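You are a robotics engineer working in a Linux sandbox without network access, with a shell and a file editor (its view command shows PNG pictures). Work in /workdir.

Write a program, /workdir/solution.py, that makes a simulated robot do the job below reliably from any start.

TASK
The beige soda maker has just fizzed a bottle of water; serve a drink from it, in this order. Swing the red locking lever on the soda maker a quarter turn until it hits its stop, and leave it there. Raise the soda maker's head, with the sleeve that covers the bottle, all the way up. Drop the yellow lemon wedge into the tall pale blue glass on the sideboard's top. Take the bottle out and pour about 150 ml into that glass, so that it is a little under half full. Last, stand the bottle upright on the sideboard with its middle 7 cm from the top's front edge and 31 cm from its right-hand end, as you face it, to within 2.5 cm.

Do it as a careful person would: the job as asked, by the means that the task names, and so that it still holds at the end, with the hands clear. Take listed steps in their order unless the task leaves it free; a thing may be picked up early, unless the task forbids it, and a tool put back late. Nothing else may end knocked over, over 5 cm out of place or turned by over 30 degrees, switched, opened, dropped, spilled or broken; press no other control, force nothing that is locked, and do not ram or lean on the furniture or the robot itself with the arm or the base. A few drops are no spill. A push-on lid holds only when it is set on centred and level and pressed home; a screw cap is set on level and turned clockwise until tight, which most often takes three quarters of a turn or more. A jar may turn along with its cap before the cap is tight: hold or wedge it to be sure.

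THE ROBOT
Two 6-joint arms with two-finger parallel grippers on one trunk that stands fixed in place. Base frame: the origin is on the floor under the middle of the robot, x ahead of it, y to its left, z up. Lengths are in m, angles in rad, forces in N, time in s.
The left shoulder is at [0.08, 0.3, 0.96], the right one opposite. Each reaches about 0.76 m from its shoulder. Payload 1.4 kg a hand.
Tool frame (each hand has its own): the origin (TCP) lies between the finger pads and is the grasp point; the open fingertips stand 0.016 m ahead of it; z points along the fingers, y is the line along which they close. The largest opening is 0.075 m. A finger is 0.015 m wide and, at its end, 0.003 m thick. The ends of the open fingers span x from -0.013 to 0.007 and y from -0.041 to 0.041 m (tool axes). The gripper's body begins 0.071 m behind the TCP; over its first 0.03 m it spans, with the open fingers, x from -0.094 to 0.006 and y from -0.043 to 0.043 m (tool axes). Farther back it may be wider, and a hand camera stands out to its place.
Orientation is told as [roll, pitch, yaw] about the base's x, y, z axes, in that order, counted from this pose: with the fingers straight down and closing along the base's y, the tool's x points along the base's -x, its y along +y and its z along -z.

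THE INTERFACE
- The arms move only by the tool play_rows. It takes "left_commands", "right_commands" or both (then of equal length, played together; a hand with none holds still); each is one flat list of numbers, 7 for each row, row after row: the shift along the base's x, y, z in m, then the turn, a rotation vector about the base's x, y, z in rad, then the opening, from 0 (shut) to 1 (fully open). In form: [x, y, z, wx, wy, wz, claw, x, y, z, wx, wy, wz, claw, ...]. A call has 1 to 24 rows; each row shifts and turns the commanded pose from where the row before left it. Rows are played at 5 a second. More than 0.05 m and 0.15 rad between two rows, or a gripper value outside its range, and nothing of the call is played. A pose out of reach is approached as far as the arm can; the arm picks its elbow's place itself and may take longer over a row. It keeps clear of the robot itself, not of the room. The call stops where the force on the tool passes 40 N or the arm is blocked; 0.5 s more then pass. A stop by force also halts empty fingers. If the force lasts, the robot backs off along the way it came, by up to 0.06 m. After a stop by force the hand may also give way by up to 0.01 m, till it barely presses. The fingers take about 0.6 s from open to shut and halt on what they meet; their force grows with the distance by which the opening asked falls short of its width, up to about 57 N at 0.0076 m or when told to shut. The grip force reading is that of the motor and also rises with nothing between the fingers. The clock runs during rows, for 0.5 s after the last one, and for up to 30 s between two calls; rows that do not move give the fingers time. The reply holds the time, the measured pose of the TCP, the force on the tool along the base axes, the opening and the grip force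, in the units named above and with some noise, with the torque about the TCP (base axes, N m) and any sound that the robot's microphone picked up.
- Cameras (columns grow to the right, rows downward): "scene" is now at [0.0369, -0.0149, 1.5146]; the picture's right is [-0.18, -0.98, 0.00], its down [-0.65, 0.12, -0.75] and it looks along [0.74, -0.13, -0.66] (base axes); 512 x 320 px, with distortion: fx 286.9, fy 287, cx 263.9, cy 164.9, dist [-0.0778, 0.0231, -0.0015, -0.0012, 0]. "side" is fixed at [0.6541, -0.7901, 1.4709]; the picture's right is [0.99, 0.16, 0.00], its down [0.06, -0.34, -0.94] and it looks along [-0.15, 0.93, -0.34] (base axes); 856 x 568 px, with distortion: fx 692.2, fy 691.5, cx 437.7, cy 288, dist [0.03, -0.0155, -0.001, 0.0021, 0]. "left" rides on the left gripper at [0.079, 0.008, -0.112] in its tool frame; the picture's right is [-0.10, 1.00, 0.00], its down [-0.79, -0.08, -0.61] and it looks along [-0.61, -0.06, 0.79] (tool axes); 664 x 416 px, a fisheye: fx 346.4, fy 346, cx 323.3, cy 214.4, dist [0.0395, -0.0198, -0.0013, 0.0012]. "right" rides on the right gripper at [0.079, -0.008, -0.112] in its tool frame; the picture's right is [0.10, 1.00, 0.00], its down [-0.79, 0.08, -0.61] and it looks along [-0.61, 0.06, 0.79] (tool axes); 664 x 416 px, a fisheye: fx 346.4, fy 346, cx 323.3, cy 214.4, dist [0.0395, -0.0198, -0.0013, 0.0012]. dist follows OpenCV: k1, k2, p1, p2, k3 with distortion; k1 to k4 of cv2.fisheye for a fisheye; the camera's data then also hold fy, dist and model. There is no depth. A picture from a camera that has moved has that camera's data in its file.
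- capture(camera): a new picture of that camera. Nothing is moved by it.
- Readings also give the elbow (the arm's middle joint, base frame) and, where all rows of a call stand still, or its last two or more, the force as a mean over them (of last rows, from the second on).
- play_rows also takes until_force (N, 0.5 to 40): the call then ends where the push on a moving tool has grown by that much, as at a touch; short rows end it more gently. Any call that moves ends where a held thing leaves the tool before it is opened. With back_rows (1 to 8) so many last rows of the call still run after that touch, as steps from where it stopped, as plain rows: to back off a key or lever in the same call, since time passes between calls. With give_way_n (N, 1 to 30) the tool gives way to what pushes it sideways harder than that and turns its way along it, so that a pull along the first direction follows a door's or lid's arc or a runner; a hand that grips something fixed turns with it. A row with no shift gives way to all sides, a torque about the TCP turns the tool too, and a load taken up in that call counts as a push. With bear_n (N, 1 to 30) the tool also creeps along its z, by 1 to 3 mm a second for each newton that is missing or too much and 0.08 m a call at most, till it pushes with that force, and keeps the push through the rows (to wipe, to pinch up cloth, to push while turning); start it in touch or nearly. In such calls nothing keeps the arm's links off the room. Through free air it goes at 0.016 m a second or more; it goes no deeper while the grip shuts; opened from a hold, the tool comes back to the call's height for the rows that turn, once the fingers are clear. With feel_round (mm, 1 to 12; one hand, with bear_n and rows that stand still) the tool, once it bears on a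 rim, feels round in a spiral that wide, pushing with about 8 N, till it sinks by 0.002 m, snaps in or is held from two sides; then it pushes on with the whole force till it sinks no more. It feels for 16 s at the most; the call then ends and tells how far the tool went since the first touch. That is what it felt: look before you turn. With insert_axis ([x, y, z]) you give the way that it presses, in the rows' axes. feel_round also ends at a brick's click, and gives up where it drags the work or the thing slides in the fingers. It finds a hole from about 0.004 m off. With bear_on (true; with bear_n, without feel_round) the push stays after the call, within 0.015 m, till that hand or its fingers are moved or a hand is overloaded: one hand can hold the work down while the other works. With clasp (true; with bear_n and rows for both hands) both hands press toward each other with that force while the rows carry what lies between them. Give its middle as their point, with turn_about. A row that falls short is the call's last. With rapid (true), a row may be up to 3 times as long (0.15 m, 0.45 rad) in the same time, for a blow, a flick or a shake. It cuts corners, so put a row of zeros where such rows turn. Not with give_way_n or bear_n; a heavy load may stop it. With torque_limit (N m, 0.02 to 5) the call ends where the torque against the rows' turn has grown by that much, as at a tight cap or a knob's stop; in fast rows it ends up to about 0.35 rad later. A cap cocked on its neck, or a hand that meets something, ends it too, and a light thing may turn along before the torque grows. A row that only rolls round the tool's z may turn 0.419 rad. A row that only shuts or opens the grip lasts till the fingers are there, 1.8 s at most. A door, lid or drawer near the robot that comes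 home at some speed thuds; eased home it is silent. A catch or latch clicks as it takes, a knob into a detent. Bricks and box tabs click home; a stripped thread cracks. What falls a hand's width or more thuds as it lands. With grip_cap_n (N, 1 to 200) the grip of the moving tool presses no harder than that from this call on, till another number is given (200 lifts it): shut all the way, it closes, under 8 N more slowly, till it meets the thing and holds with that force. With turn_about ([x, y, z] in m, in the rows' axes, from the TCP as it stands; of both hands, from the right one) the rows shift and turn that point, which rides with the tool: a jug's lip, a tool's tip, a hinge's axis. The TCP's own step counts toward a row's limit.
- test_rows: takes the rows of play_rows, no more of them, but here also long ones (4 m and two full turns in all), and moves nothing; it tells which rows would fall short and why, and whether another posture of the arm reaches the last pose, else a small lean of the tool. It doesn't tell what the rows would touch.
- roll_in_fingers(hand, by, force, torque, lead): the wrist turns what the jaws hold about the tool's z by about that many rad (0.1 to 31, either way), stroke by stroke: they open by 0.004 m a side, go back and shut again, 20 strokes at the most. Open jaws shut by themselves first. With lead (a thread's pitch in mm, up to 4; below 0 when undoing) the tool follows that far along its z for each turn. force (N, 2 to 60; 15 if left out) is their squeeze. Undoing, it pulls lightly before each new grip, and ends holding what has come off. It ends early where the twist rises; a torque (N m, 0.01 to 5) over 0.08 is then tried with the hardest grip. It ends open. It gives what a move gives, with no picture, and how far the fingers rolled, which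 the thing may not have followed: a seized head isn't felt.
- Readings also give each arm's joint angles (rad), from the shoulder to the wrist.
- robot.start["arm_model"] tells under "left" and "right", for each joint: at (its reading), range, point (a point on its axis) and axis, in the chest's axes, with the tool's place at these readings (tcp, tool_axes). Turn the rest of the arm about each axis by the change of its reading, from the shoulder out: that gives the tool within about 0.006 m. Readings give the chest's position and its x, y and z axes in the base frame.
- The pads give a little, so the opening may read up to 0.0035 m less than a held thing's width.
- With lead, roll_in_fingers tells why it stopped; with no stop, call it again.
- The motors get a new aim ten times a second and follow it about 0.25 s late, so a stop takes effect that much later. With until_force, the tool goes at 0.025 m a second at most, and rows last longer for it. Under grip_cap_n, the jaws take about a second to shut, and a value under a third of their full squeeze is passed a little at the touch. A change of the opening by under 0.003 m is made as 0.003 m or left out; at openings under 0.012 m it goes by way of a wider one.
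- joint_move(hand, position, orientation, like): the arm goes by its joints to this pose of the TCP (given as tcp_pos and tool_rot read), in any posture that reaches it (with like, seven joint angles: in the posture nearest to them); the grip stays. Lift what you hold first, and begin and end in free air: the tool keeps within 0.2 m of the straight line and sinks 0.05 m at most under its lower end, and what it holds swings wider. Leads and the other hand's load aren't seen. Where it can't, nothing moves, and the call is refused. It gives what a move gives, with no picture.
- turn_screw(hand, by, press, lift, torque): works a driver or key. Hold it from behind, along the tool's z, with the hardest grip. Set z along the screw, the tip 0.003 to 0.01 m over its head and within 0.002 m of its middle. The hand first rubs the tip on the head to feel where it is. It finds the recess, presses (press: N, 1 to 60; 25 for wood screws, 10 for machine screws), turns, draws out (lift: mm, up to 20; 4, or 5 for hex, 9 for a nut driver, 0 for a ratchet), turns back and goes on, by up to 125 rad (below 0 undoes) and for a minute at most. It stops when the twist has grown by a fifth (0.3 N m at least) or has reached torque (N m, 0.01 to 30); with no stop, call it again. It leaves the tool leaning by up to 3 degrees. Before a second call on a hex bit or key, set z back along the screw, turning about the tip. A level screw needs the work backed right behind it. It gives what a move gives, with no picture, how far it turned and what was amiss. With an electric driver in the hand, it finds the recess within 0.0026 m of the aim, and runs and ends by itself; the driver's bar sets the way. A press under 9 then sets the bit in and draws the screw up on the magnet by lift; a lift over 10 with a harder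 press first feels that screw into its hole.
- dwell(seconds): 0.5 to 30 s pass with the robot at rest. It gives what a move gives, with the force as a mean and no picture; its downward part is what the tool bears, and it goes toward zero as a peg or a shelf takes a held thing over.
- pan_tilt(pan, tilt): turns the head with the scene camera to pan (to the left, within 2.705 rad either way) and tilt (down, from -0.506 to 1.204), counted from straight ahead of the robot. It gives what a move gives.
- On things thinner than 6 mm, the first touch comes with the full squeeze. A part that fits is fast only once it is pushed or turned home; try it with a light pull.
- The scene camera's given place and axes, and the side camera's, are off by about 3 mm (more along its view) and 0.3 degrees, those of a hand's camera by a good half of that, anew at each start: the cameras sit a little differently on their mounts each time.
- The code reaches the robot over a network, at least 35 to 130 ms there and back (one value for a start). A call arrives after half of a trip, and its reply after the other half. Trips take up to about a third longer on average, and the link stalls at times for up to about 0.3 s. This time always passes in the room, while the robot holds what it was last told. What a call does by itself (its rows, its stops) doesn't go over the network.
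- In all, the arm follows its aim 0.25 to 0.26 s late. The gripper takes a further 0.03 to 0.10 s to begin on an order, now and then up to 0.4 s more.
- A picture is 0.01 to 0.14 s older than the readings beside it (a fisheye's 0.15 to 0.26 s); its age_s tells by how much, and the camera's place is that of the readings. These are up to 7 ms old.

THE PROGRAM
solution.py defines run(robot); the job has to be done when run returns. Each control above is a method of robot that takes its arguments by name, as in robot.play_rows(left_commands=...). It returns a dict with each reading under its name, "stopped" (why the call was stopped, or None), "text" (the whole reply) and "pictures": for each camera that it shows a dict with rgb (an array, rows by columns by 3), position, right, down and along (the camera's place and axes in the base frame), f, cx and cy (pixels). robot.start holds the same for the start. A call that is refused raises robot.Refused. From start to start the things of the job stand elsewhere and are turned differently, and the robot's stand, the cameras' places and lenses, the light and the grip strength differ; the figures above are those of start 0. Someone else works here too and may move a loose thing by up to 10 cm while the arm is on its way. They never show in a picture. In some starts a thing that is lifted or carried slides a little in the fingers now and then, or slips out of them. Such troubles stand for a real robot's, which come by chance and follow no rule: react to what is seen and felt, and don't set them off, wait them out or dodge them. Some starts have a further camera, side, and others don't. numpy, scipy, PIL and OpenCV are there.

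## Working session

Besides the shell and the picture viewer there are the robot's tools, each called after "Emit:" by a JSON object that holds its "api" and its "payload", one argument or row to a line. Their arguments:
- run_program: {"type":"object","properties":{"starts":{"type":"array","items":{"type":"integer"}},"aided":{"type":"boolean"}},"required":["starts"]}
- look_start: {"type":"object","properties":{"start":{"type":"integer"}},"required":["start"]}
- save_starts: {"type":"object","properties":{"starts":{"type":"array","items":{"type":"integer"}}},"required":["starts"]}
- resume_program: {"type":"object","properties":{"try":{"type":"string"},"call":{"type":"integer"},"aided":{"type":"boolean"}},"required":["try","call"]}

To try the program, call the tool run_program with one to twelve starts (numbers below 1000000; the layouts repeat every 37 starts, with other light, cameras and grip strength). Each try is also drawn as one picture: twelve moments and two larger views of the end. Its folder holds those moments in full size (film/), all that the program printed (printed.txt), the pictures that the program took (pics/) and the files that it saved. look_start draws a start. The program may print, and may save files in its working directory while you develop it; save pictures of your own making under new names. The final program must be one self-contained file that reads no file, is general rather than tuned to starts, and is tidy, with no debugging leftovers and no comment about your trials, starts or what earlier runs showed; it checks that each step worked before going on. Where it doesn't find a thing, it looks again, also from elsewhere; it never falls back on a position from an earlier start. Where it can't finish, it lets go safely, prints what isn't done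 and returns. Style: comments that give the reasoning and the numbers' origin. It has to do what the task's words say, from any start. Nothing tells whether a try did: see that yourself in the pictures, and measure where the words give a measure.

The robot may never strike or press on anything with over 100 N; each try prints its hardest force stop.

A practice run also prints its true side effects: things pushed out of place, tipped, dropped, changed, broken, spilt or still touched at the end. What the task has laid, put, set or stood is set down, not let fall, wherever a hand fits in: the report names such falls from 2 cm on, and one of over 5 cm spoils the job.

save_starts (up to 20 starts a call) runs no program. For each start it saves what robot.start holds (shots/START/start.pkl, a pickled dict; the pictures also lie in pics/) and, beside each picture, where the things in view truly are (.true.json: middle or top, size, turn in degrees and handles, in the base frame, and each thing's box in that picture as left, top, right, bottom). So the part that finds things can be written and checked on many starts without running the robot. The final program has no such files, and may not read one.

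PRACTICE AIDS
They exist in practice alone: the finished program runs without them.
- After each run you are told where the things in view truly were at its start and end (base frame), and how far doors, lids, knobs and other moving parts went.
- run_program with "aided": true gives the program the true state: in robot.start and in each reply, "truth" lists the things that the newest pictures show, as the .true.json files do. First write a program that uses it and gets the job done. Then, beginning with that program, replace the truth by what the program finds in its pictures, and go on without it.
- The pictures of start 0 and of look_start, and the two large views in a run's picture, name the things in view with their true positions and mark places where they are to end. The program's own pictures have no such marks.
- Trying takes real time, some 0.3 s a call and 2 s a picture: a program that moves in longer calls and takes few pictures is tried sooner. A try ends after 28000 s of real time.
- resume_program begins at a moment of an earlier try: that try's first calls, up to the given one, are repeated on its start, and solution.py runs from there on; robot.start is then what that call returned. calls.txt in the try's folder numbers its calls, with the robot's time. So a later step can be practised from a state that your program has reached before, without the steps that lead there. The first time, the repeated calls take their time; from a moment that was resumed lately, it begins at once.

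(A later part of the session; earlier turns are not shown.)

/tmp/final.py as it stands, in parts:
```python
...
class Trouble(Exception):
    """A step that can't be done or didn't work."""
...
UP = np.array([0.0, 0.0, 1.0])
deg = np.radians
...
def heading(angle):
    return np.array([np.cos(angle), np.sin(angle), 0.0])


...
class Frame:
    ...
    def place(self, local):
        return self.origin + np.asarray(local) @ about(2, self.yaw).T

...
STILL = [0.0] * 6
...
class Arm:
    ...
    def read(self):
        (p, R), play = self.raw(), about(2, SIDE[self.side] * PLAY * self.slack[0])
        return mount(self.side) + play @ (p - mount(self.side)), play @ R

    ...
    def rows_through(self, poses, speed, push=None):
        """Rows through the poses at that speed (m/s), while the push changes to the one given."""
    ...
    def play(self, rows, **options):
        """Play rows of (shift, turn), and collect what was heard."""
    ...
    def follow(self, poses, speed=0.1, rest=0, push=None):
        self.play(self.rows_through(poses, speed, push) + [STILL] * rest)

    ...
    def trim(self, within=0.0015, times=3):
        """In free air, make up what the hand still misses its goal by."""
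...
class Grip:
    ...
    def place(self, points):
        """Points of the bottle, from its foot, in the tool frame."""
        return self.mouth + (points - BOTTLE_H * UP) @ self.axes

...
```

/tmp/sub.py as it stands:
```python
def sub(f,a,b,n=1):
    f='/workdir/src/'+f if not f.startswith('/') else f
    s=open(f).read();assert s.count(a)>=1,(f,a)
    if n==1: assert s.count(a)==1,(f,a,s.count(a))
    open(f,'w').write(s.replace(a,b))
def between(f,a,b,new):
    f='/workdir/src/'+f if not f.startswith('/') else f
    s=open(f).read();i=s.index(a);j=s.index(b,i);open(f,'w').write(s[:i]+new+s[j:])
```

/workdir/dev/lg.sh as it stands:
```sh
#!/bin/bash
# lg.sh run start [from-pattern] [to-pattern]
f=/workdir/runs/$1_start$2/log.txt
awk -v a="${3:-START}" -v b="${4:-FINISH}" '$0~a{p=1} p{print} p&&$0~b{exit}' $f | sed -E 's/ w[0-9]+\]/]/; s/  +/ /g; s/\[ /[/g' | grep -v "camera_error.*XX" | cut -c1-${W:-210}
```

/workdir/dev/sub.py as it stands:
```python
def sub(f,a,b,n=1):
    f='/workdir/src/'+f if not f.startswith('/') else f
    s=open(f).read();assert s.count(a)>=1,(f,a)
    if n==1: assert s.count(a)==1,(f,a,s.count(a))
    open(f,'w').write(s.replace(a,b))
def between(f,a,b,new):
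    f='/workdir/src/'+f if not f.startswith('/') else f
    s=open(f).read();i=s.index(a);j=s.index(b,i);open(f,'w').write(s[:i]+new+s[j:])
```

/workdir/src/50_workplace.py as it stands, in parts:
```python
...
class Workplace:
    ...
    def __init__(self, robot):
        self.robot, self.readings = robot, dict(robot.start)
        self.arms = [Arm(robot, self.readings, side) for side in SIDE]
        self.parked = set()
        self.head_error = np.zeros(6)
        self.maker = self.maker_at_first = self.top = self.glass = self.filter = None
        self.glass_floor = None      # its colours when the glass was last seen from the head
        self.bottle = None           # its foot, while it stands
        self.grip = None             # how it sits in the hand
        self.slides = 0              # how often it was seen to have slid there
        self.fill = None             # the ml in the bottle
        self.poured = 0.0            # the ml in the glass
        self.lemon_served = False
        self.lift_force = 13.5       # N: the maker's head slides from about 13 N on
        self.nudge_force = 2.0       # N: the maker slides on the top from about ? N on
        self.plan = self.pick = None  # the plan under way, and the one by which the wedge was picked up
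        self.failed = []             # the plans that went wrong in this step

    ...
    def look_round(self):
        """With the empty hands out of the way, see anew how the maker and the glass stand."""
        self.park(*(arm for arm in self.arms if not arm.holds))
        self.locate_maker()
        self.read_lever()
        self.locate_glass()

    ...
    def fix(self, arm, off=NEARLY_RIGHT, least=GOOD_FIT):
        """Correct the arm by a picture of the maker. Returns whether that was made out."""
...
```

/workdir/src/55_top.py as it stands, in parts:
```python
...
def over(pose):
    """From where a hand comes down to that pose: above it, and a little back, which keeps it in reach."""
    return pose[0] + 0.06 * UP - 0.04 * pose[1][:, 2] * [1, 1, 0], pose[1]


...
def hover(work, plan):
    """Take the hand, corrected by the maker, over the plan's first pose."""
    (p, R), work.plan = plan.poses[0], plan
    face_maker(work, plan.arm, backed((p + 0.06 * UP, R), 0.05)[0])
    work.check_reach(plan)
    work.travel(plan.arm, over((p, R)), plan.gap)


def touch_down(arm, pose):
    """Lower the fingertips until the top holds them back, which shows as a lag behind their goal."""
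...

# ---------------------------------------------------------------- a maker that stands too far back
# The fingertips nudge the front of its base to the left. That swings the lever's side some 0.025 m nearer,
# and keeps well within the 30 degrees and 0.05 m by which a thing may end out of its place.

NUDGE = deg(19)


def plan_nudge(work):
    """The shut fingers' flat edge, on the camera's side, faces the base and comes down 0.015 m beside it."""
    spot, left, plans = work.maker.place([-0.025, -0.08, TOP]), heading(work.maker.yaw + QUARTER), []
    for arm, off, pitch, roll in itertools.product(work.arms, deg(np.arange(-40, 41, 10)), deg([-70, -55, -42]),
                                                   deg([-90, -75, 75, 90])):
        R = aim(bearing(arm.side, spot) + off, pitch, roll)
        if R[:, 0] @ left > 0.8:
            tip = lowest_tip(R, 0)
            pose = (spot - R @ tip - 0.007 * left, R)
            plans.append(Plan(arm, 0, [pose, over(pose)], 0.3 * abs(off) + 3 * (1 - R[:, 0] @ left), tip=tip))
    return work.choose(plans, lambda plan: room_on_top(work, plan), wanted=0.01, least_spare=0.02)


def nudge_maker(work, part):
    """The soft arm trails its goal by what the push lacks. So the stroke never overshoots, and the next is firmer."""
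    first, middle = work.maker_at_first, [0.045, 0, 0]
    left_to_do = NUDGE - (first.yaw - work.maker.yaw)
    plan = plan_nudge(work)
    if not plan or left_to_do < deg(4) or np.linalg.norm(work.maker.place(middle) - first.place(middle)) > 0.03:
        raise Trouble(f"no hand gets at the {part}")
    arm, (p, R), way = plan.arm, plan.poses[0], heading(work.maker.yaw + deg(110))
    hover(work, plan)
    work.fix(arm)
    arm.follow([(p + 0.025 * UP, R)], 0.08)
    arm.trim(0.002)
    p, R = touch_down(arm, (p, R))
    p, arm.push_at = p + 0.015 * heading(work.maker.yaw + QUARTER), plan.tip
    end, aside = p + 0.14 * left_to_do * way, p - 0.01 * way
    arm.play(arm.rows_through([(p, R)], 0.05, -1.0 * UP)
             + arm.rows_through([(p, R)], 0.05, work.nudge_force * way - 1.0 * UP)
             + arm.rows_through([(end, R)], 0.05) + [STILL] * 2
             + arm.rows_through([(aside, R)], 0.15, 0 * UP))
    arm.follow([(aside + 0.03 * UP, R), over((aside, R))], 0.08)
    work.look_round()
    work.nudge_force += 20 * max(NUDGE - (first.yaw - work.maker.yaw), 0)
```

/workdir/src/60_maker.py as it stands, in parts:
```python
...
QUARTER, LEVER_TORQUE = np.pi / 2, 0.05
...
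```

Emit:
{"api": "run_program", "payload": {
  "starts": [11,381],
  "aided": true
}}

```text
start 11: the program ran to its end; ended at 222 s after 90 calls; force stops 0; side effects: none; picture: runs/051_start11/film.png
truly, at the start (base frame, m): soda maker catch middle [0.742, 0.067, 1.176], turned to 0.0 degrees (shut 0.0, open 90.0); soda maker head middle [0.693, 0.12, 1.132], slid to 0.135 (shut 0.0, open 0.138); lemon wedge middle [0.481, 0.21, 0.867], turned -44.0 degrees; tall glass middle [0.648, -0.136, 0.925], turned -67.0 degrees; soda bottle middle [0.692, 0.12, 0.989], turned 180.0 degrees; sideboard top [0.511, 0.81, 0.86], turned -180.0 degrees; linen cupboard drawer middle [0.624, 0.15, 0.733], slid to 0.0 (shut 0.0, open 0.304); filter spigot middle [0.68, 0.38, 1.044], turned to 0.0 degrees (shut 0.0, open 60.0); water filter middle [0.77, 0.38, 0.99], turned -90.0 degrees; fizz button middle [0.697, 0.12, 1.159], slid to -0.0 (shut 0.0, open 0.003); dispenser knob middle [0.606, 0.67, 1.026], turned to 0.0 degrees (shut 0.0, open 360.0)
truly, at the end (base frame, m): soda maker catch middle [0.718, 0.097, 1.176], turned to 90.0 degrees (shut 0.0, open 90.0); soda maker head middle [0.691, 0.165, 1.267], slid to 0.0 (shut 0.0, open 0.138); lemon wedge middle [0.481, 0.21, 0.867], turned -44.0 degrees; tall glass middle [0.648, -0.136, 0.925], turned -67.0 degrees; soda bottle middle [0.69, 0.165, 0.989], turned 164.0 degrees; sideboard top [0.511, 0.81, 0.86], turned -180.0 degrees; dispenser knob middle [0.606, 0.67, 1.026], turned to 0.0 degrees (shut 0.0, open 360.0)
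truly, parts that move: soda maker catch turns from 0 (shut) to 90 (open) degrees: 0 at the start, 0 to 90 on the way, 90 at the end; soda maker head slides from 0 (shut) to 138 (open) mm: 135 at the start, 0 to 135 on the way, 0 at the end; linen cupboard drawer slides from 0 (shut) to 304 (open) mm: 0 at the start, 0 to 0 on the way, 0 at the end; filter spigot turns from 0 (shut) to 60 (open) degrees: 0 at the start, 0 to 0 on the way, 0 at the end; fizz button slides from 0 (shut) to 3 (open) mm: -0 at the start, -0 to -0 on the way, -0 at the end; dispenser knob turns from 0 (shut) to 360 (open) degrees: 0 at the start, 0 to 0 on the way, 0 at the end
swing_lever!(the left arm is shorter than it reads) swing86<0> swing128<0> swing149<73> swing166<90> squee191<90> lift_221 w879

start 381: the program ran to its end; ended at 252 s after 83 calls; force stops 0; side effects: none; picture: runs/051_start381/film.png
truly, at the start (base frame, m): soda maker catch middle [0.742, 0.067, 1.176], turned to 0.0 degrees (shut 0.0, open 90.0); soda maker head middle [0.693, 0.12, 1.132], slid to 0.135 (shut 0.0, open 0.138); lemon wedge middle [0.481, 0.21, 0.867], turned -44.0 degrees; tall glass middle [0.648, -0.136, 0.925], turned -67.0 degrees; soda bottle middle [0.692, 0.12, 0.989], turned 180.0 degrees; linen cupboard drawer middle [0.624, 0.15, 0.733], slid to 0.0 (shut 0.0, open 0.304); filter spigot middle [0.68, 0.38, 1.044], turned to 0.0 degrees (shut 0.0, open 60.0); water filter middle [0.77, 0.38, 0.99], turned -90.0 degrees; fizz button middle [0.697, 0.12, 1.159], slid to -0.0 (shut 0.0, open 0.003); dispenser knob middle [0.606, 0.67, 1.026], turned to 0.0 degrees (shut 0.0, open 360.0)
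truly, at the end (base frame, m): soda maker catch middle [0.716, 0.099, 1.176], turned to 90.0 degrees (shut 0.0, open 90.0); soda maker head middle [0.691, 0.168, 1.267], slid to 0.0 (shut 0.0, open 0.138); lemon wedge middle [0.481, 0.21, 0.867], turned -44.0 degrees; tall glass middle [0.648, -0.136, 0.925], turned -67.0 degrees; soda bottle middle [0.69, 0.168, 0.989], turned 162.0 degrees; sideboard top [0.511, 0.81, 0.86], turned -180.0 degrees; dispenser knob middle [0.606, 0.67, 1.026], turned to 0.0 degrees (shut 0.0, open 360.0)
truly, parts that move: soda maker catch turns from 0 (shut) to 90 (open) degrees: 0 at the start, 0 to 90 on the way, 90 at the end; soda maker head slides from 0 (shut) to 138 (open) mm: 135 at the start, 0 to 135 on the way, 0 at the end; linen cupboard drawer slides from 0 (shut) to 304 (open) mm: 0 at the start, 0 to 0 on the way, 0 at the end; filter spigot turns from 0 (shut) to 60 (open) degrees: 0 at the start, 0 to 0 on the way, 0 at the end; fizz button slides from 0 (shut) to 3 (open) mm: -0 at the start, -0 to -0 on the way, -0 at the end; dispenser knob turns from 0 (shut) to 360 (open) degrees: 0 at the start, 0 to 0 on the way, 0 at the end; ice button slides from 0 (shut) to 3 (open) mm: -0 at the start, -0 to -0 on the way, -0 at the end
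swing_lever!(the left arm is shorter than it reads) swing89<0> swing132<0> swing168<63> swing202<90> squee224<90> lift_251 w1012
```

```bash
cd /workdir; for s in 11 381; do W=200 bash dev/lg.sh 051 $s | grep -E "plan_|learn|TROUBLE|END|!!|locate_maker|touch" | cut -c1-190 | sed 's/wedge.*bottle/bottle/' | head -24; echo; done
```

```text
[4 0s] plan_lever l c1.68 room 5 spare 10 p [713 60 1221] az -19 pitch 18 wyaw 6 roll 77 gap 0.075 F [3.3 3.4 3.4 3.5 3.7 4.1] end 52
[8 36s] learn l cap 5 moved [-30 -1 25] total [-30 -1 25] [-1.4 -5.4 -0.4] at [595 89 1263]
[8 36s] TROUBLE swing_lever the left arm is shorter than it reads | lever 0 pivot [742 62] lift 0 bottle [692 120 989]
[11 43s] locate_maker [750 62 1185] 0.5 | lever 0 pivot [742 62] lift 0 bottle [692 120 989]
[13 43s] plan_lever NONE
[13 43s] plan_nudge r c0.68 room 9 spare 24 p [665 32 873] az 9 pitch -42 wyaw -15 roll 104 gap 0.000 
[15 65s] learn r cap 9 moved [3 -3 -12] total [3 -3 -12] [3.1 1.3 -0.1] at [601 7 993]
[17 70s] learn r cap 10 moved [2 0 5] total [7 -5 -6] [1.9 1.1 -1.4] at [637 27 939]
[22 76s] touch_down at [0 0 -2] miss [0 1 -5]
[26 86s] locate_maker [747 67 1185] -2.0 | lever 0 pivot [740 67] lift 0 bottle [692 127 989]
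[28 86s] END swing_lever | lever 0 pivot [740 67] lift 0 bottle [692 127 989]
[28 86s] plan_lever NONE
[28 86s] plan_nudge r c0.70 room 9 spare 25 p [661 40 873] az 10 pitch -42 wyaw -15 roll 104 gap 0.000 
[30 108s] learn r cap 14 moved [-3 -1 -5] total [2 -5 -12] [2.8 1.2 0.1] at [592 15 1004]
[32 114s] learn r cap 15 moved [4 1 4] total [8 -5 -7] [2. 1.1 -0.7] at [634 35 935]
[34 117s] touch_down at [0 0 -2] miss [0 1 -5]
[38 128s] locate_maker [730 95 1185] -16.1 | lever 0 pivot [723 96] lift 0 bottle [692 166 989]
[40 128s] END swing_lever | lever 0 pivot [723 96] lift 0 bottle [692 166 989]
[40 128s] plan_lever l c1.14 room 9 spare 14 p [687 87 1221] az -27 pitch 18 wyaw -6 roll 88 gap 0.075 F [2.3 2.5 2.6 2.6 2.7 3. ] end 62
[42 138s] learn l cap 19 moved [-1 4 1] total [-30 -2 28] [-0.7 -5.7 -0.1] at [602 135 1238]
[45 142s] learn l cap 20 moved [-1 4 1] total [-32 2 28] [-0.2 -4.4 -1.8] at [661 105 1228]
[49 149s] learn l cap 21 moved [1 0 2] total [-31 2 30] [0.1 -4.2 -1.4] at [649 111 1240]
[49 149s] END swing_lever | lever 73 pivot [723 96] lift 0 bottle [692 166 989]
[49 149s] plan_lever l c0.67 room 10 spare 13 p [710 88 1171] az -17 pitch 9 wyaw 4 roll 31 gap 0.075 F [2.9 2.9 2.9 2.8 2.8 2.9] end 90

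[4 0s] plan_lever l c1.51 room 7 spare 8 p [700 44 1218] az -14 pitch 22 wyaw 13 roll 96 gap 0.075 F [2.4 2.5 2.6 2.6 2.6 2.8] end 52
[8 39s] learn l cap 5 moved [-41 3 26] total [-41 3 26] [-1.2 -4.2 -0.6] at [571 69 1261]
[8 39s] TROUBLE swing_lever the left arm is shorter than it reads | lever 0 pivot [742 62] lift 0 bottle [692 120 989]
[11 46s] locate_maker [742 61 1185] -0.0 | lever 0 pivot [742 62] lift 0 bottle [692 120 989]
[13 46s] plan_lever NONE
[13 46s] plan_nudge r c0.69 room 9 spare 24 p [657 32 873] az 9 pitch -42 wyaw -15 roll 104 gap 0.000 
[15 69s] learn r cap 9 moved [-3 -6 -8] total [-3 -6 -8] [2.5 2.1 0.3] at [591 6 998]
[17 74s] learn r cap 10 moved [4 0 -3] total [3 -7 -10] [2.1 0.2 -1.2] at [630 27 929]
[20 78s] touch_down at [0 0 -7] miss [-1 -1 -5]
[24 89s] locate_maker [742 61 1185] -0.2 | lever 0 pivot [742 62] lift 0 bottle [692 121 989]
[26 89s] END swing_lever | lever 0 pivot [742 62] lift 0 bottle [692 121 989]
[26 89s] plan_lever NONE
[26 89s] plan_nudge r c0.70 room 9 spare 23 p [657 33 873] az 9 pitch -42 wyaw -15 roll 104 gap 0.000 
[28 110s] learn r cap 14 moved [-5 0 1] total [-4 -6 -10] [2.9 1.6 0.1] at [588 10 1006]
[30 115s] learn r cap 15 moved [4 1 -2] total [3 -7 -12] [2.1 -0.1 -1.2] at [630 29 931]
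[34 120s] touch_down at [0 0 -8] miss [-3 -2 -4]
[38 132s] locate_maker [721 96 1185] -17.4 | lever 0 pivot [721 98] lift 0 bottle [691 168 989]
[40 132s] END swing_lever | lever 0 pivot [721 98] lift 0 bottle [691 168 989]
[40 132s] plan_lever l c1.22 room 10 spare 14 p [675 90 1218] az -27 pitch 22 wyaw -5 roll 88 gap 0.075 F [2.3 2.5 2.5 2.6 2.6 2.7] end 52
[42 158s] learn l cap 19 moved [0 5 -1] total [-41 -1 29] [-0.1 -5.2 -0.6] at [595 135 1236]
[45 161s] learn l cap 20 moved [0 3 0] total [-42 2 29] [-0.1 -4.8 -1.9] at [651 106 1225]
[49 168s] learn l cap 21 moved [0 0 1] total [-41 3 29] [0.1 -4.3 -1.6] at [635 112 1236]
[49 168s] END swing_lever | lever 63 pivot [721 98] lift 0 bottle [691 168 989]
[49 168s] plan_lever l c0.85 room 6 spare 14 p [703 90 1170] az -22 pitch 13 wyaw -3 roll 29 gap 0.075 F [2.9 2.8 2.8 2.7 3.3 3.3] end 90
```

View /workdir/runs/051_start11/film.png

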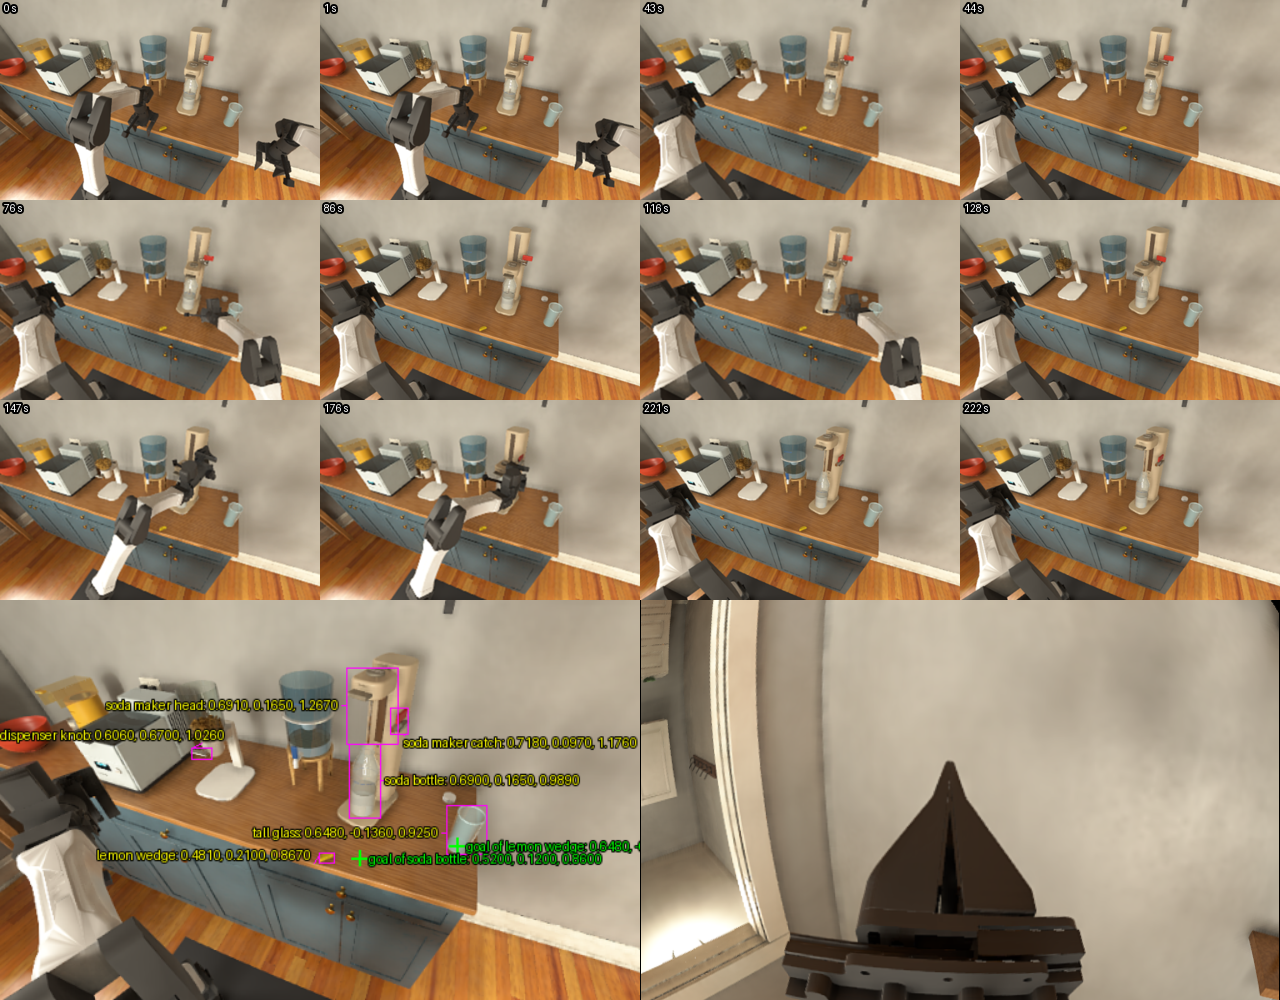

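```bash
cd /workdir/dev; python3 - <<'E'
from sub import *
between('55_top.py','# ---------------------------------------------------------------- a maker that stands','def plan_nudge','''# ---------------------------------------------------------------- a maker that stands too far back
# The fingertips nudge the front of its base to the left. It turns about its back edge, 0.19 m from them, which
# brings the lever 0.025 m nearer. That is within the 30 degrees and 0.05 m by which a thing may end out of place.

NUDGE = deg(16)


''')
s=open('/workdir/src/55_top.py').read();s=s[:s.index('def nudge_maker')]+'''def nudge_maker(work, part):
    """The soft arm trails its goal by 0.008 m for each newton that the push lacks, so the next go is that much firmer."""
    first, plan = work.maker_at_first, plan_nudge(work)
    to_go = NUDGE - (first.yaw - work.maker.yaw)
    if not plan or to_go < deg(3) or np.linalg.norm(work.maker.origin - first.origin) > 0.036:
        raise Trouble(f"no hand gets at the {part}")
    arm, (p, R), way = plan.arm, plan.poses[0], heading(work.maker.yaw + deg(110))
    hover(work, plan)
    work.fix(arm)
    arm.follow([(p + 0.025 * UP, R)], 0.08)
    arm.trim(0.002)
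    p, R = touch_down(arm, (p, R))
    p, arm.push_at = p + 0.015 * heading(work.maker.yaw + QUARTER), plan.tip
    rows = [row for push in (-UP, work.nudge_force * way - UP) for row in arm.rows_through([(p, R)], 0.05, push)]
    rows += arm.rows_through([(p + 0.19 * to_go * way, R)], 0.05) + [STILL] * 2
    arm.play(rows + arm.rows_through([(p - 0.01 * way, R)], 0.15, 0 * UP))
    arm.follow([(p - 0.01 * way + 0.03 * UP, R), over((p - 0.01 * way, R))], 0.08)
    work.look_round()
    work.nudge_force += 0.19 * max(NUDGE - (first.yaw - work.maker.yaw), 0) / 0.008
'''
open('/workdir/src/55_top.py','w').write(s)
sub('50_workplace.py','self.nudge_force = 2.0       # N: the maker slides on the top from about ? N on','self.nudge_force = 6.5       # N: the maker turns on the top from about 7 N on')
E
cd ..; W=230 bash dev/lg.sh 050 394 START lift_head | sed 's/wedge.*bottle/bottle/' | grep -v "find_glass\|floor change\|camera_error" | cut -c1-190 | head -48
```

```text
[0 0s] START lever 0 pivot [624 -41] lift 0 bottle [629 35 989]
[3 0s] bottle_holds 394.2149001540818
[5 0s] find_near [888 153 860] | lever 0 pivot [624 -41] lift 0 bottle [629 35 989]
[5 0s] BEGIN swing_lever
[5 0s] plan_lever r c0.11 room 11 spare 77 p [583 -44 1193] az 25 pitch -0 wyaw 4 roll 60 gap 0.000 F [2. 2. 2. 2. 2. 2.4] end 90
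[9 16s] learn r cap 6 moved [-10 4 15] total [-10 4 15] [4.3 -1.7 -0.9] at [517 -66 1215]
[11 19s] trim miss [-1 0 0] [0.1 0. -0. ] lead [0 0 4]
[12 19s] learn r cap 7 moved [0 -2 0] total [-9 4 15] [4.3 -1.6 -1.2] at [557 -59 1199]
[14 22s] trim miss [0 0 -1] [0.1 0.2 -0.1] lead [0 0 5]
[17 28s] fit_moving score 0.85 n 366 shift [-2 1 1] turn [-0.1 0.2 -0.4] value 0.4270 +- 0.0305 part 0.86 0.00 | lever 26 pivot [624 -41] lift 0 bottle [629 35 989]
[17 28s] learn r cap 8 moved [-2 0 0] total [-11 4 15] [3.9 -1.5 -1.5] at [554 -103 1213]
[17 28s] TROUBLE swing_lever the lever didn't go far enough | lever 26 pivot [624 -41] lift 0 bottle [629 35 989]
[20 35s] locate_maker [627 -37 1185] -45.4 | lever 26 pivot [624 -41] lift 0 bottle [629 35 989]
[21 35s] fit_moving score 0.84 n 246 shift [-1 0 1] turn [-0. 0. 0.] value 0.5958 +- 0.1399 part 0.90 0.76 | lever 26 pivot [624 -41] lift 0 bottle [629 35 989]
[22 35s] BEGIN swing_lever
[22 35s] plan_lever r c0.14 room 10 spare 67 p [589 -62 1193] az 25 pitch -0 wyaw -4 roll -60 gap 0.000 F [2. 2. 2. 2. 2.1 2.4] end 90
[24 47s] learn r cap 12 moved [1 7 -2] total [-13 7 9] [4.6 -0.7 -0.6] at [537 -79 1206]
[25 50s] trim miss [0 -1 -1] [-0. 0.4 -0.2] lead [0 0 5]
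[26 50s] learn r cap 13 moved [1 -1 1] total [-12 6 10] [4.7 -1. -1.1] at [562 -75 1201]
[30 55s] trim miss [0 0 -4] [0.1 0.6 0.1] lead [0 -1 5]
[33 60s] fit_moving score 0.74 n 657 shift [-4 2 0] turn [-0.1 0.1 -0.7] value 1.0582 +- 0.0371 part 0.75 0.67 | lever 71 pivot [624 -41] lift 0 bottle [629 35 989]
[33 60s] learn r cap 14 moved [-2 2 0] total [-14 8 10] [4.4 -1. -1.8] at [553 -104 1212]
[33 60s] TROUBLE swing_lever the lever didn't go far enough | lever 71 pivot [624 -41] lift 0 bottle [629 35 989]
[36 68s] locate_maker [627 -37 1185] -45.4 | lever 71 pivot [624 -41] lift 0 bottle [629 35 989]
[37 68s] fit_moving score 0.84 n 245 shift [-1 0 2] turn [-0. 0.1 -0. ] value 1.2928 +- 0.1243 part 0.95 0.77 | lever 71 pivot [624 -41] lift 0 bottle [629 35 989]
[38 68s] BEGIN swing_lever
[38 68s] plan_lever r c0.15 room 10 spare 59 p [614 -69 1193] az 25 pitch -0 wyaw 3 roll 0 gap 0.000 F [2.3 2.3 2.4 2.4 2.4 2.4] end 90
[40 79s] learn r cap 18 moved [1 -4 0] total [-10 8 13] [4.5 -1.3 -0.8] at [561 -96 1206]
[41 81s] trim miss [0 1 -1] [-0. 0.4 -0.2] lead [0 -1 5]
[42 81s] learn r cap 19 moved [1 -1 0] total [-9 7 13] [4.5 -1.2 -0.7] at [587 -83 1200]
[44 84s] trim miss [0 0 0] [-0.1 -0.2 -0.1] lead [-1 -1 2]
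[47 89s] fit_moving score 0.77 n 388 shift [0 1 -1] turn [0.1 -0.4 -0.4] value 1.6111 +- 0.0410 part 0.82 0.78 | lever 90 pivot [624 -41] lift 0 bottle [629 35 989]
[47 89s] learn r cap 20 moved [0 0 0] total [-9 7 13] [4.6 -1.6 -1.1] at [553 -100 1210]
[47 89s] END swing_lever | lever 90 pivot [624 -41] lift 0 bottle [629 35 989]
[47 89s] BEGIN squeeze_head
[47 89s] plan_squeeze l c0.43 room 5 spare 49 p [620 -7 1140] az 5 pitch -0 wyaw 40 roll -90 gap 0.075 margin=0.006
[50 99s] learn l cap 21 moved [7 3 -10] total [7 3 -10] [3.8 0.9 -0. ] at [525 -14 1129]
[51 103s] trim miss [0 -1 1] [-0.2 -0.2 0.1] lead [0 0 0]
[52 103s] learn l cap 22 moved [0 -1 -1] total [8 3 -11] [3.9 1.1 0.3] at [590 -10 1138]
[56 108s] trim miss [-1 0 1] [0. -0.3 0.3] lead [1 1 1]
[57 110s] set_gap 0.000 -> 0.0418 F 6.5 miss [-1 -1 -11]
[60 114s] set_gap 0.075 -> 0.0750 F 0.0 miss [-2 -1 -4]
[62 116s] fit_moving score 0.72 n 843 shift [0 -2 -1] turn [-0. -0. 0.3] value 0.0165 +- 0.0003 part 0.86 0.65 | lever 90 pivot [624 -41] lift 17 bottle [629 35 989]
[62 116s] learn l cap 23 moved [-1 -1 -1] total [7 0 -12] [3.9 1. 0.5] at [545 -20 1147]
[63 116s] fit_moving score 0.71 n 843 shift [0 0 0] turn [-0. 0. 0.] value 1.5723 +- 0.0287 part 0.84 0.66 | lever 90 pivot [624 -41] lift 17 bottle [629 35 989]
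[63 116s] learn l cap 24 moved [0 0 0] total [6 0 -12] [3.9 1. 0.6] at [545 -20 1147]
[63 116s] END squeeze_head | lever 90 pivot [624 -41] lift 17 bottle [629 35 989]
[63 116s] BEGIN lift_head
```

```bash
cd /workdir && cat build.sh && wc -l src/*.py && cat dev/extra.py && cat dev/harness.py
```

```text
#!/bin/bash
# build.sh extra.py : the program + development harness ; build.sh : the final program
cd /workdir
cat src/*.py > /tmp/final.py; cp /tmp/final.py dev/lib.py
cat /tmp/final.py "$@" > solution.py
python3 -m py_compile solution.py && echo built
   239 src/10_geom.py
   274 src/20_vision.py
   116 src/25_things.py
   318 src/30_arm.py
   212 src/40_finding.py
   279 src/50_workplace.py
    95 src/55_top.py
   190 src/60_maker.py
   214 src/70_lemon.py
   290 src/80_bottle.py
    66 src/90_run.py
  2293 total
LAST=3


# ================================================================ development harness
import sys, time, pickle, traceback, copy
sys.path.insert(0, '/workdir/dev')
from rec import Rec
_run = run
REC = None
def _mm(v): return np.round(np.asarray(v) * 1000).astype(int)
def _truth():
    T = REC.T; out = []
    if 'soda maker catch' in T: out.append(f"lever {T['soda maker catch']['now']:.0f} pivot {_mm(T['soda maker catch']['pivot'][:2])}")
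    if 'soda maker head' in T: out.append(f"lift {135 - 1000 * T['soda maker head']['now']:.0f}")
    for n in ('lemon wedge', 'tall glass', 'soda bottle'):
        if n in T: out.append(f"{n.split()[-1]} {_mm(T[n]['centre'])}")
    return ' '.join(out)
def _describe(r):
    p, Rm = r.poses[0]; z = Rm[:, 2]; st = stance_of(r.arm.side, [r.poses[0]])[0]
    return (f"{r.arm.side[0]} c{r.cost:.2f} room {r.room*1000:.0f} spare {r.spare*1000:.0f} p {_mm(p)} az {np.degrees(azimuth(z)):.0f} pitch {np.degrees(np.arcsin(z[2])):.0f} wyaw {np.degrees(st[4]):.0f} roll {np.degrees(st[5]):.0f} gap {r.gap:.3f} "
            + ' '.join(f"{k}={np.round(getattr(r, k), 3)}" for k in ('margin', 'width', 'hand') if hasattr(r, k)) + (f' F {np.linalg.norm(r.pushes, axis=1).round(1)}' if hasattr(r, 'pushes') else '') + (f" end {np.degrees(r.angles[-1]):.0f}" if hasattr(r, 'angles') else ''))
_depth = [0]
def _wrap_plan(name):
    f = globals()[name]
    def g(*a, **k):
        _depth[0] += 1
        try: r = f(*a, **k)
        finally: _depth[0] -= 1
        if not _depth[0]: REC.say(' ', name, _describe(r) if r else 'NONE')
        return r
    globals()[name] = g
for _n in [n for n in list(globals()) if n.startswith('plan_')]: _wrap_plan(_n)
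def _wrap(owner, name, show=None, tag=False):
    f = getattr(owner, name, None) if owner else globals().get(name)
    if f is None: return
    def g(*a, **k):
        old = REC.tag
        if tag: REC.tag = name
        try: r = f(*a, **k)
        finally: REC.tag = old
        if show:
            s = show(r, *a)
            if s: REC.say('   ', name, s)
        return r
    setattr(owner, name, g) if owner else globals().__setitem__(name, g)
def _fit(r, *a): return f"score {r.score:.2f} n {len(r.hits)} shift {_mm(r.x[:3])} turn {np.degrees(r.x[3:6]).round(1)}" + (f" value {r.x[6]:.4f} +- {r.error[6]:.4f} part {r.part('flag'):.2f} {r.part('head'):.2f} | {_truth()}" if len(r.x) > 6 and r.error is not None else '')
_wrap(None, 'camera_error', _fit); _wrap(None, 'fit_moving', _fit)
_learn = Arm.learn
def learn(arm, view, x):
    p = arm.pose()[0]; _learn(arm, view, x)
    REC.say('      learn', arm.side[0], f"cap {REC.n} moved {_mm(arm.pose()[0] - p)} total {_mm(arm.pose()[0] - arm.read()[0])} {np.degrees(turn_of(arm.pose()[1] @ arm.read()[1].T)).round(1)} at {_mm(arm.pose()[0])}")
Arm.learn = learn
_wrap(Arm, 'trim', lambda r, arm, *a: f"miss {_mm(arm.miss()[0])} {np.degrees(arm.miss()[1]).round(1)} lead {_mm(arm.lead[0])}")
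_wrap(Arm, 'set_gap', lambda r, arm, gap, *a: f"{gap:.3f} -> {arm.gap():.4f} F {arm.value('grasp_force')} miss {_mm(arm.miss()[0])}")
_wrap(None, 'touch_down', lambda r, arm, pose, *a: f"at {_mm(r[0] - pose[0])} miss {_mm(arm.miss()[0])}")
_wrap(None, 'find_lemon', lambda r, *a: f"{r and (_mm(r.origin), round(np.degrees(r.yaw)))} true {REC.T.get('lemon wedge') and (_mm(REC.T['lemon wedge']['centre']), REC.T['lemon wedge'].get('yaw'))}")
_wrap(None, 'find_glass', lambda r, *a: f"{None if r is None else _mm(r)} true {REC.T.get('tall glass') and _mm(REC.T['tall glass']['centre'])}")
_wrap(None, 'find_near', lambda r, *a: f"{None if r is None else _mm(r)} | {_truth()}")
_wrap(None, 'bottle_holds', lambda r, *a: f"{r}")
_wrap(None, 'tilt_to', lambda r, work, plan, tilt, *a: f"{np.degrees(tilt):.1f} miss {_mm(plan.arm.miss()[0])} {np.degrees(plan.arm.miss()[1]).round(1)} bottle {REC.T.get('soda bottle', {}).get('tilt', '')}")
_wrap(None, 'watch_glass', lambda r, *a: f"{r and round(r)} cap {REC.n}", True)
_wrap(Workplace, 'locate_glass', lambda r, w: f"floor change {np.subtract(*np.percentile(w.glass_floor - _floor.pop(), [85, 15])) if _floor else 0:.2f}" + (_floor.append(w.glass_floor) or ''))
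_floor = []
_wrap(Workplace, 'locate_maker', lambda r, w: f"{_mm(w.maker.place(PIVOT))} {np.degrees(w.maker.yaw):.1f} | {_truth()}")
for _n in ('fix', 'measure', 'fix_by_glass', 'look_for'): _wrap(Workplace, _n, None, True)
for _n in ('sight_lemon',): _wrap(None, _n, None, True)
exec(open('/workdir/dev/extra.py').read())
def _logged(attempt):
    def at(w):
        REC.say('BEGIN', attempt.__name__); WORK[:] = [w]
        try: attempt(w)
        except Trouble as e: REC.say('TROUBLE', attempt.__name__, e, '|', _truth()); SEQ.append(f"{attempt.__name__}!({e})"); raise
        REC.say('END', attempt.__name__, '|', _truth()); SEQ.append(f"{attempt.__name__[:5]}{REC.last['time_s']:.0f}")
        if attempt.__name__ in ('swing_lever', 'squeeze_head') and 'soda maker catch' in REC.T: SEQ[-1] += f"<{REC.T['soda maker catch']['now']:.0f}>"
    return at
STEPS[:] = [s._replace(attempt=_logged(globals()[s.attempt.__name__])) for s in STEPS[:globals().get('LAST', 9)]]
WORK = []
SEQ = []
def run(robot):
    global REC
    REC = Rec(robot)
    REC.say('START', _truth())
    try: _run(REC)
    except Exception: REC.say(traceback.format_exc()); SEQ.append(traceback.format_exc()[-200:])
    w = WORK and WORK[0]
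    if w and w.poured and w.bottle is not None:
        left = bottle_holds(w.picture(), w.bottle)
        SEQ.append(f"| seen {w.poured:.0f} ml, bottle {w.fill + w.poured:.0f} -> {left and round(left)}")
        g = REC.T.get('goal of soda bottle')
        if g: SEQ.append(f"goal err {_mm(w.top.place(GOAL) - g['centre'])[:2]}")
    REC.say('FINISH', _truth())
    print(' '.join(SEQ), f"w{time.time() - REC.t0:.0f}")
_wrap(None, 'sight_grip', lambda r, w, arm: f"mouth {_mm(w.grip.mouth - MOUTH)} swivel {np.degrees(GRIP_PITCH - np.arcsin(w.grip.axes[2, 2])):.1f} gap {arm.gap():.4f} tilt {REC.T.get('soda bottle', {}).get('tilt', '')}", True)
```

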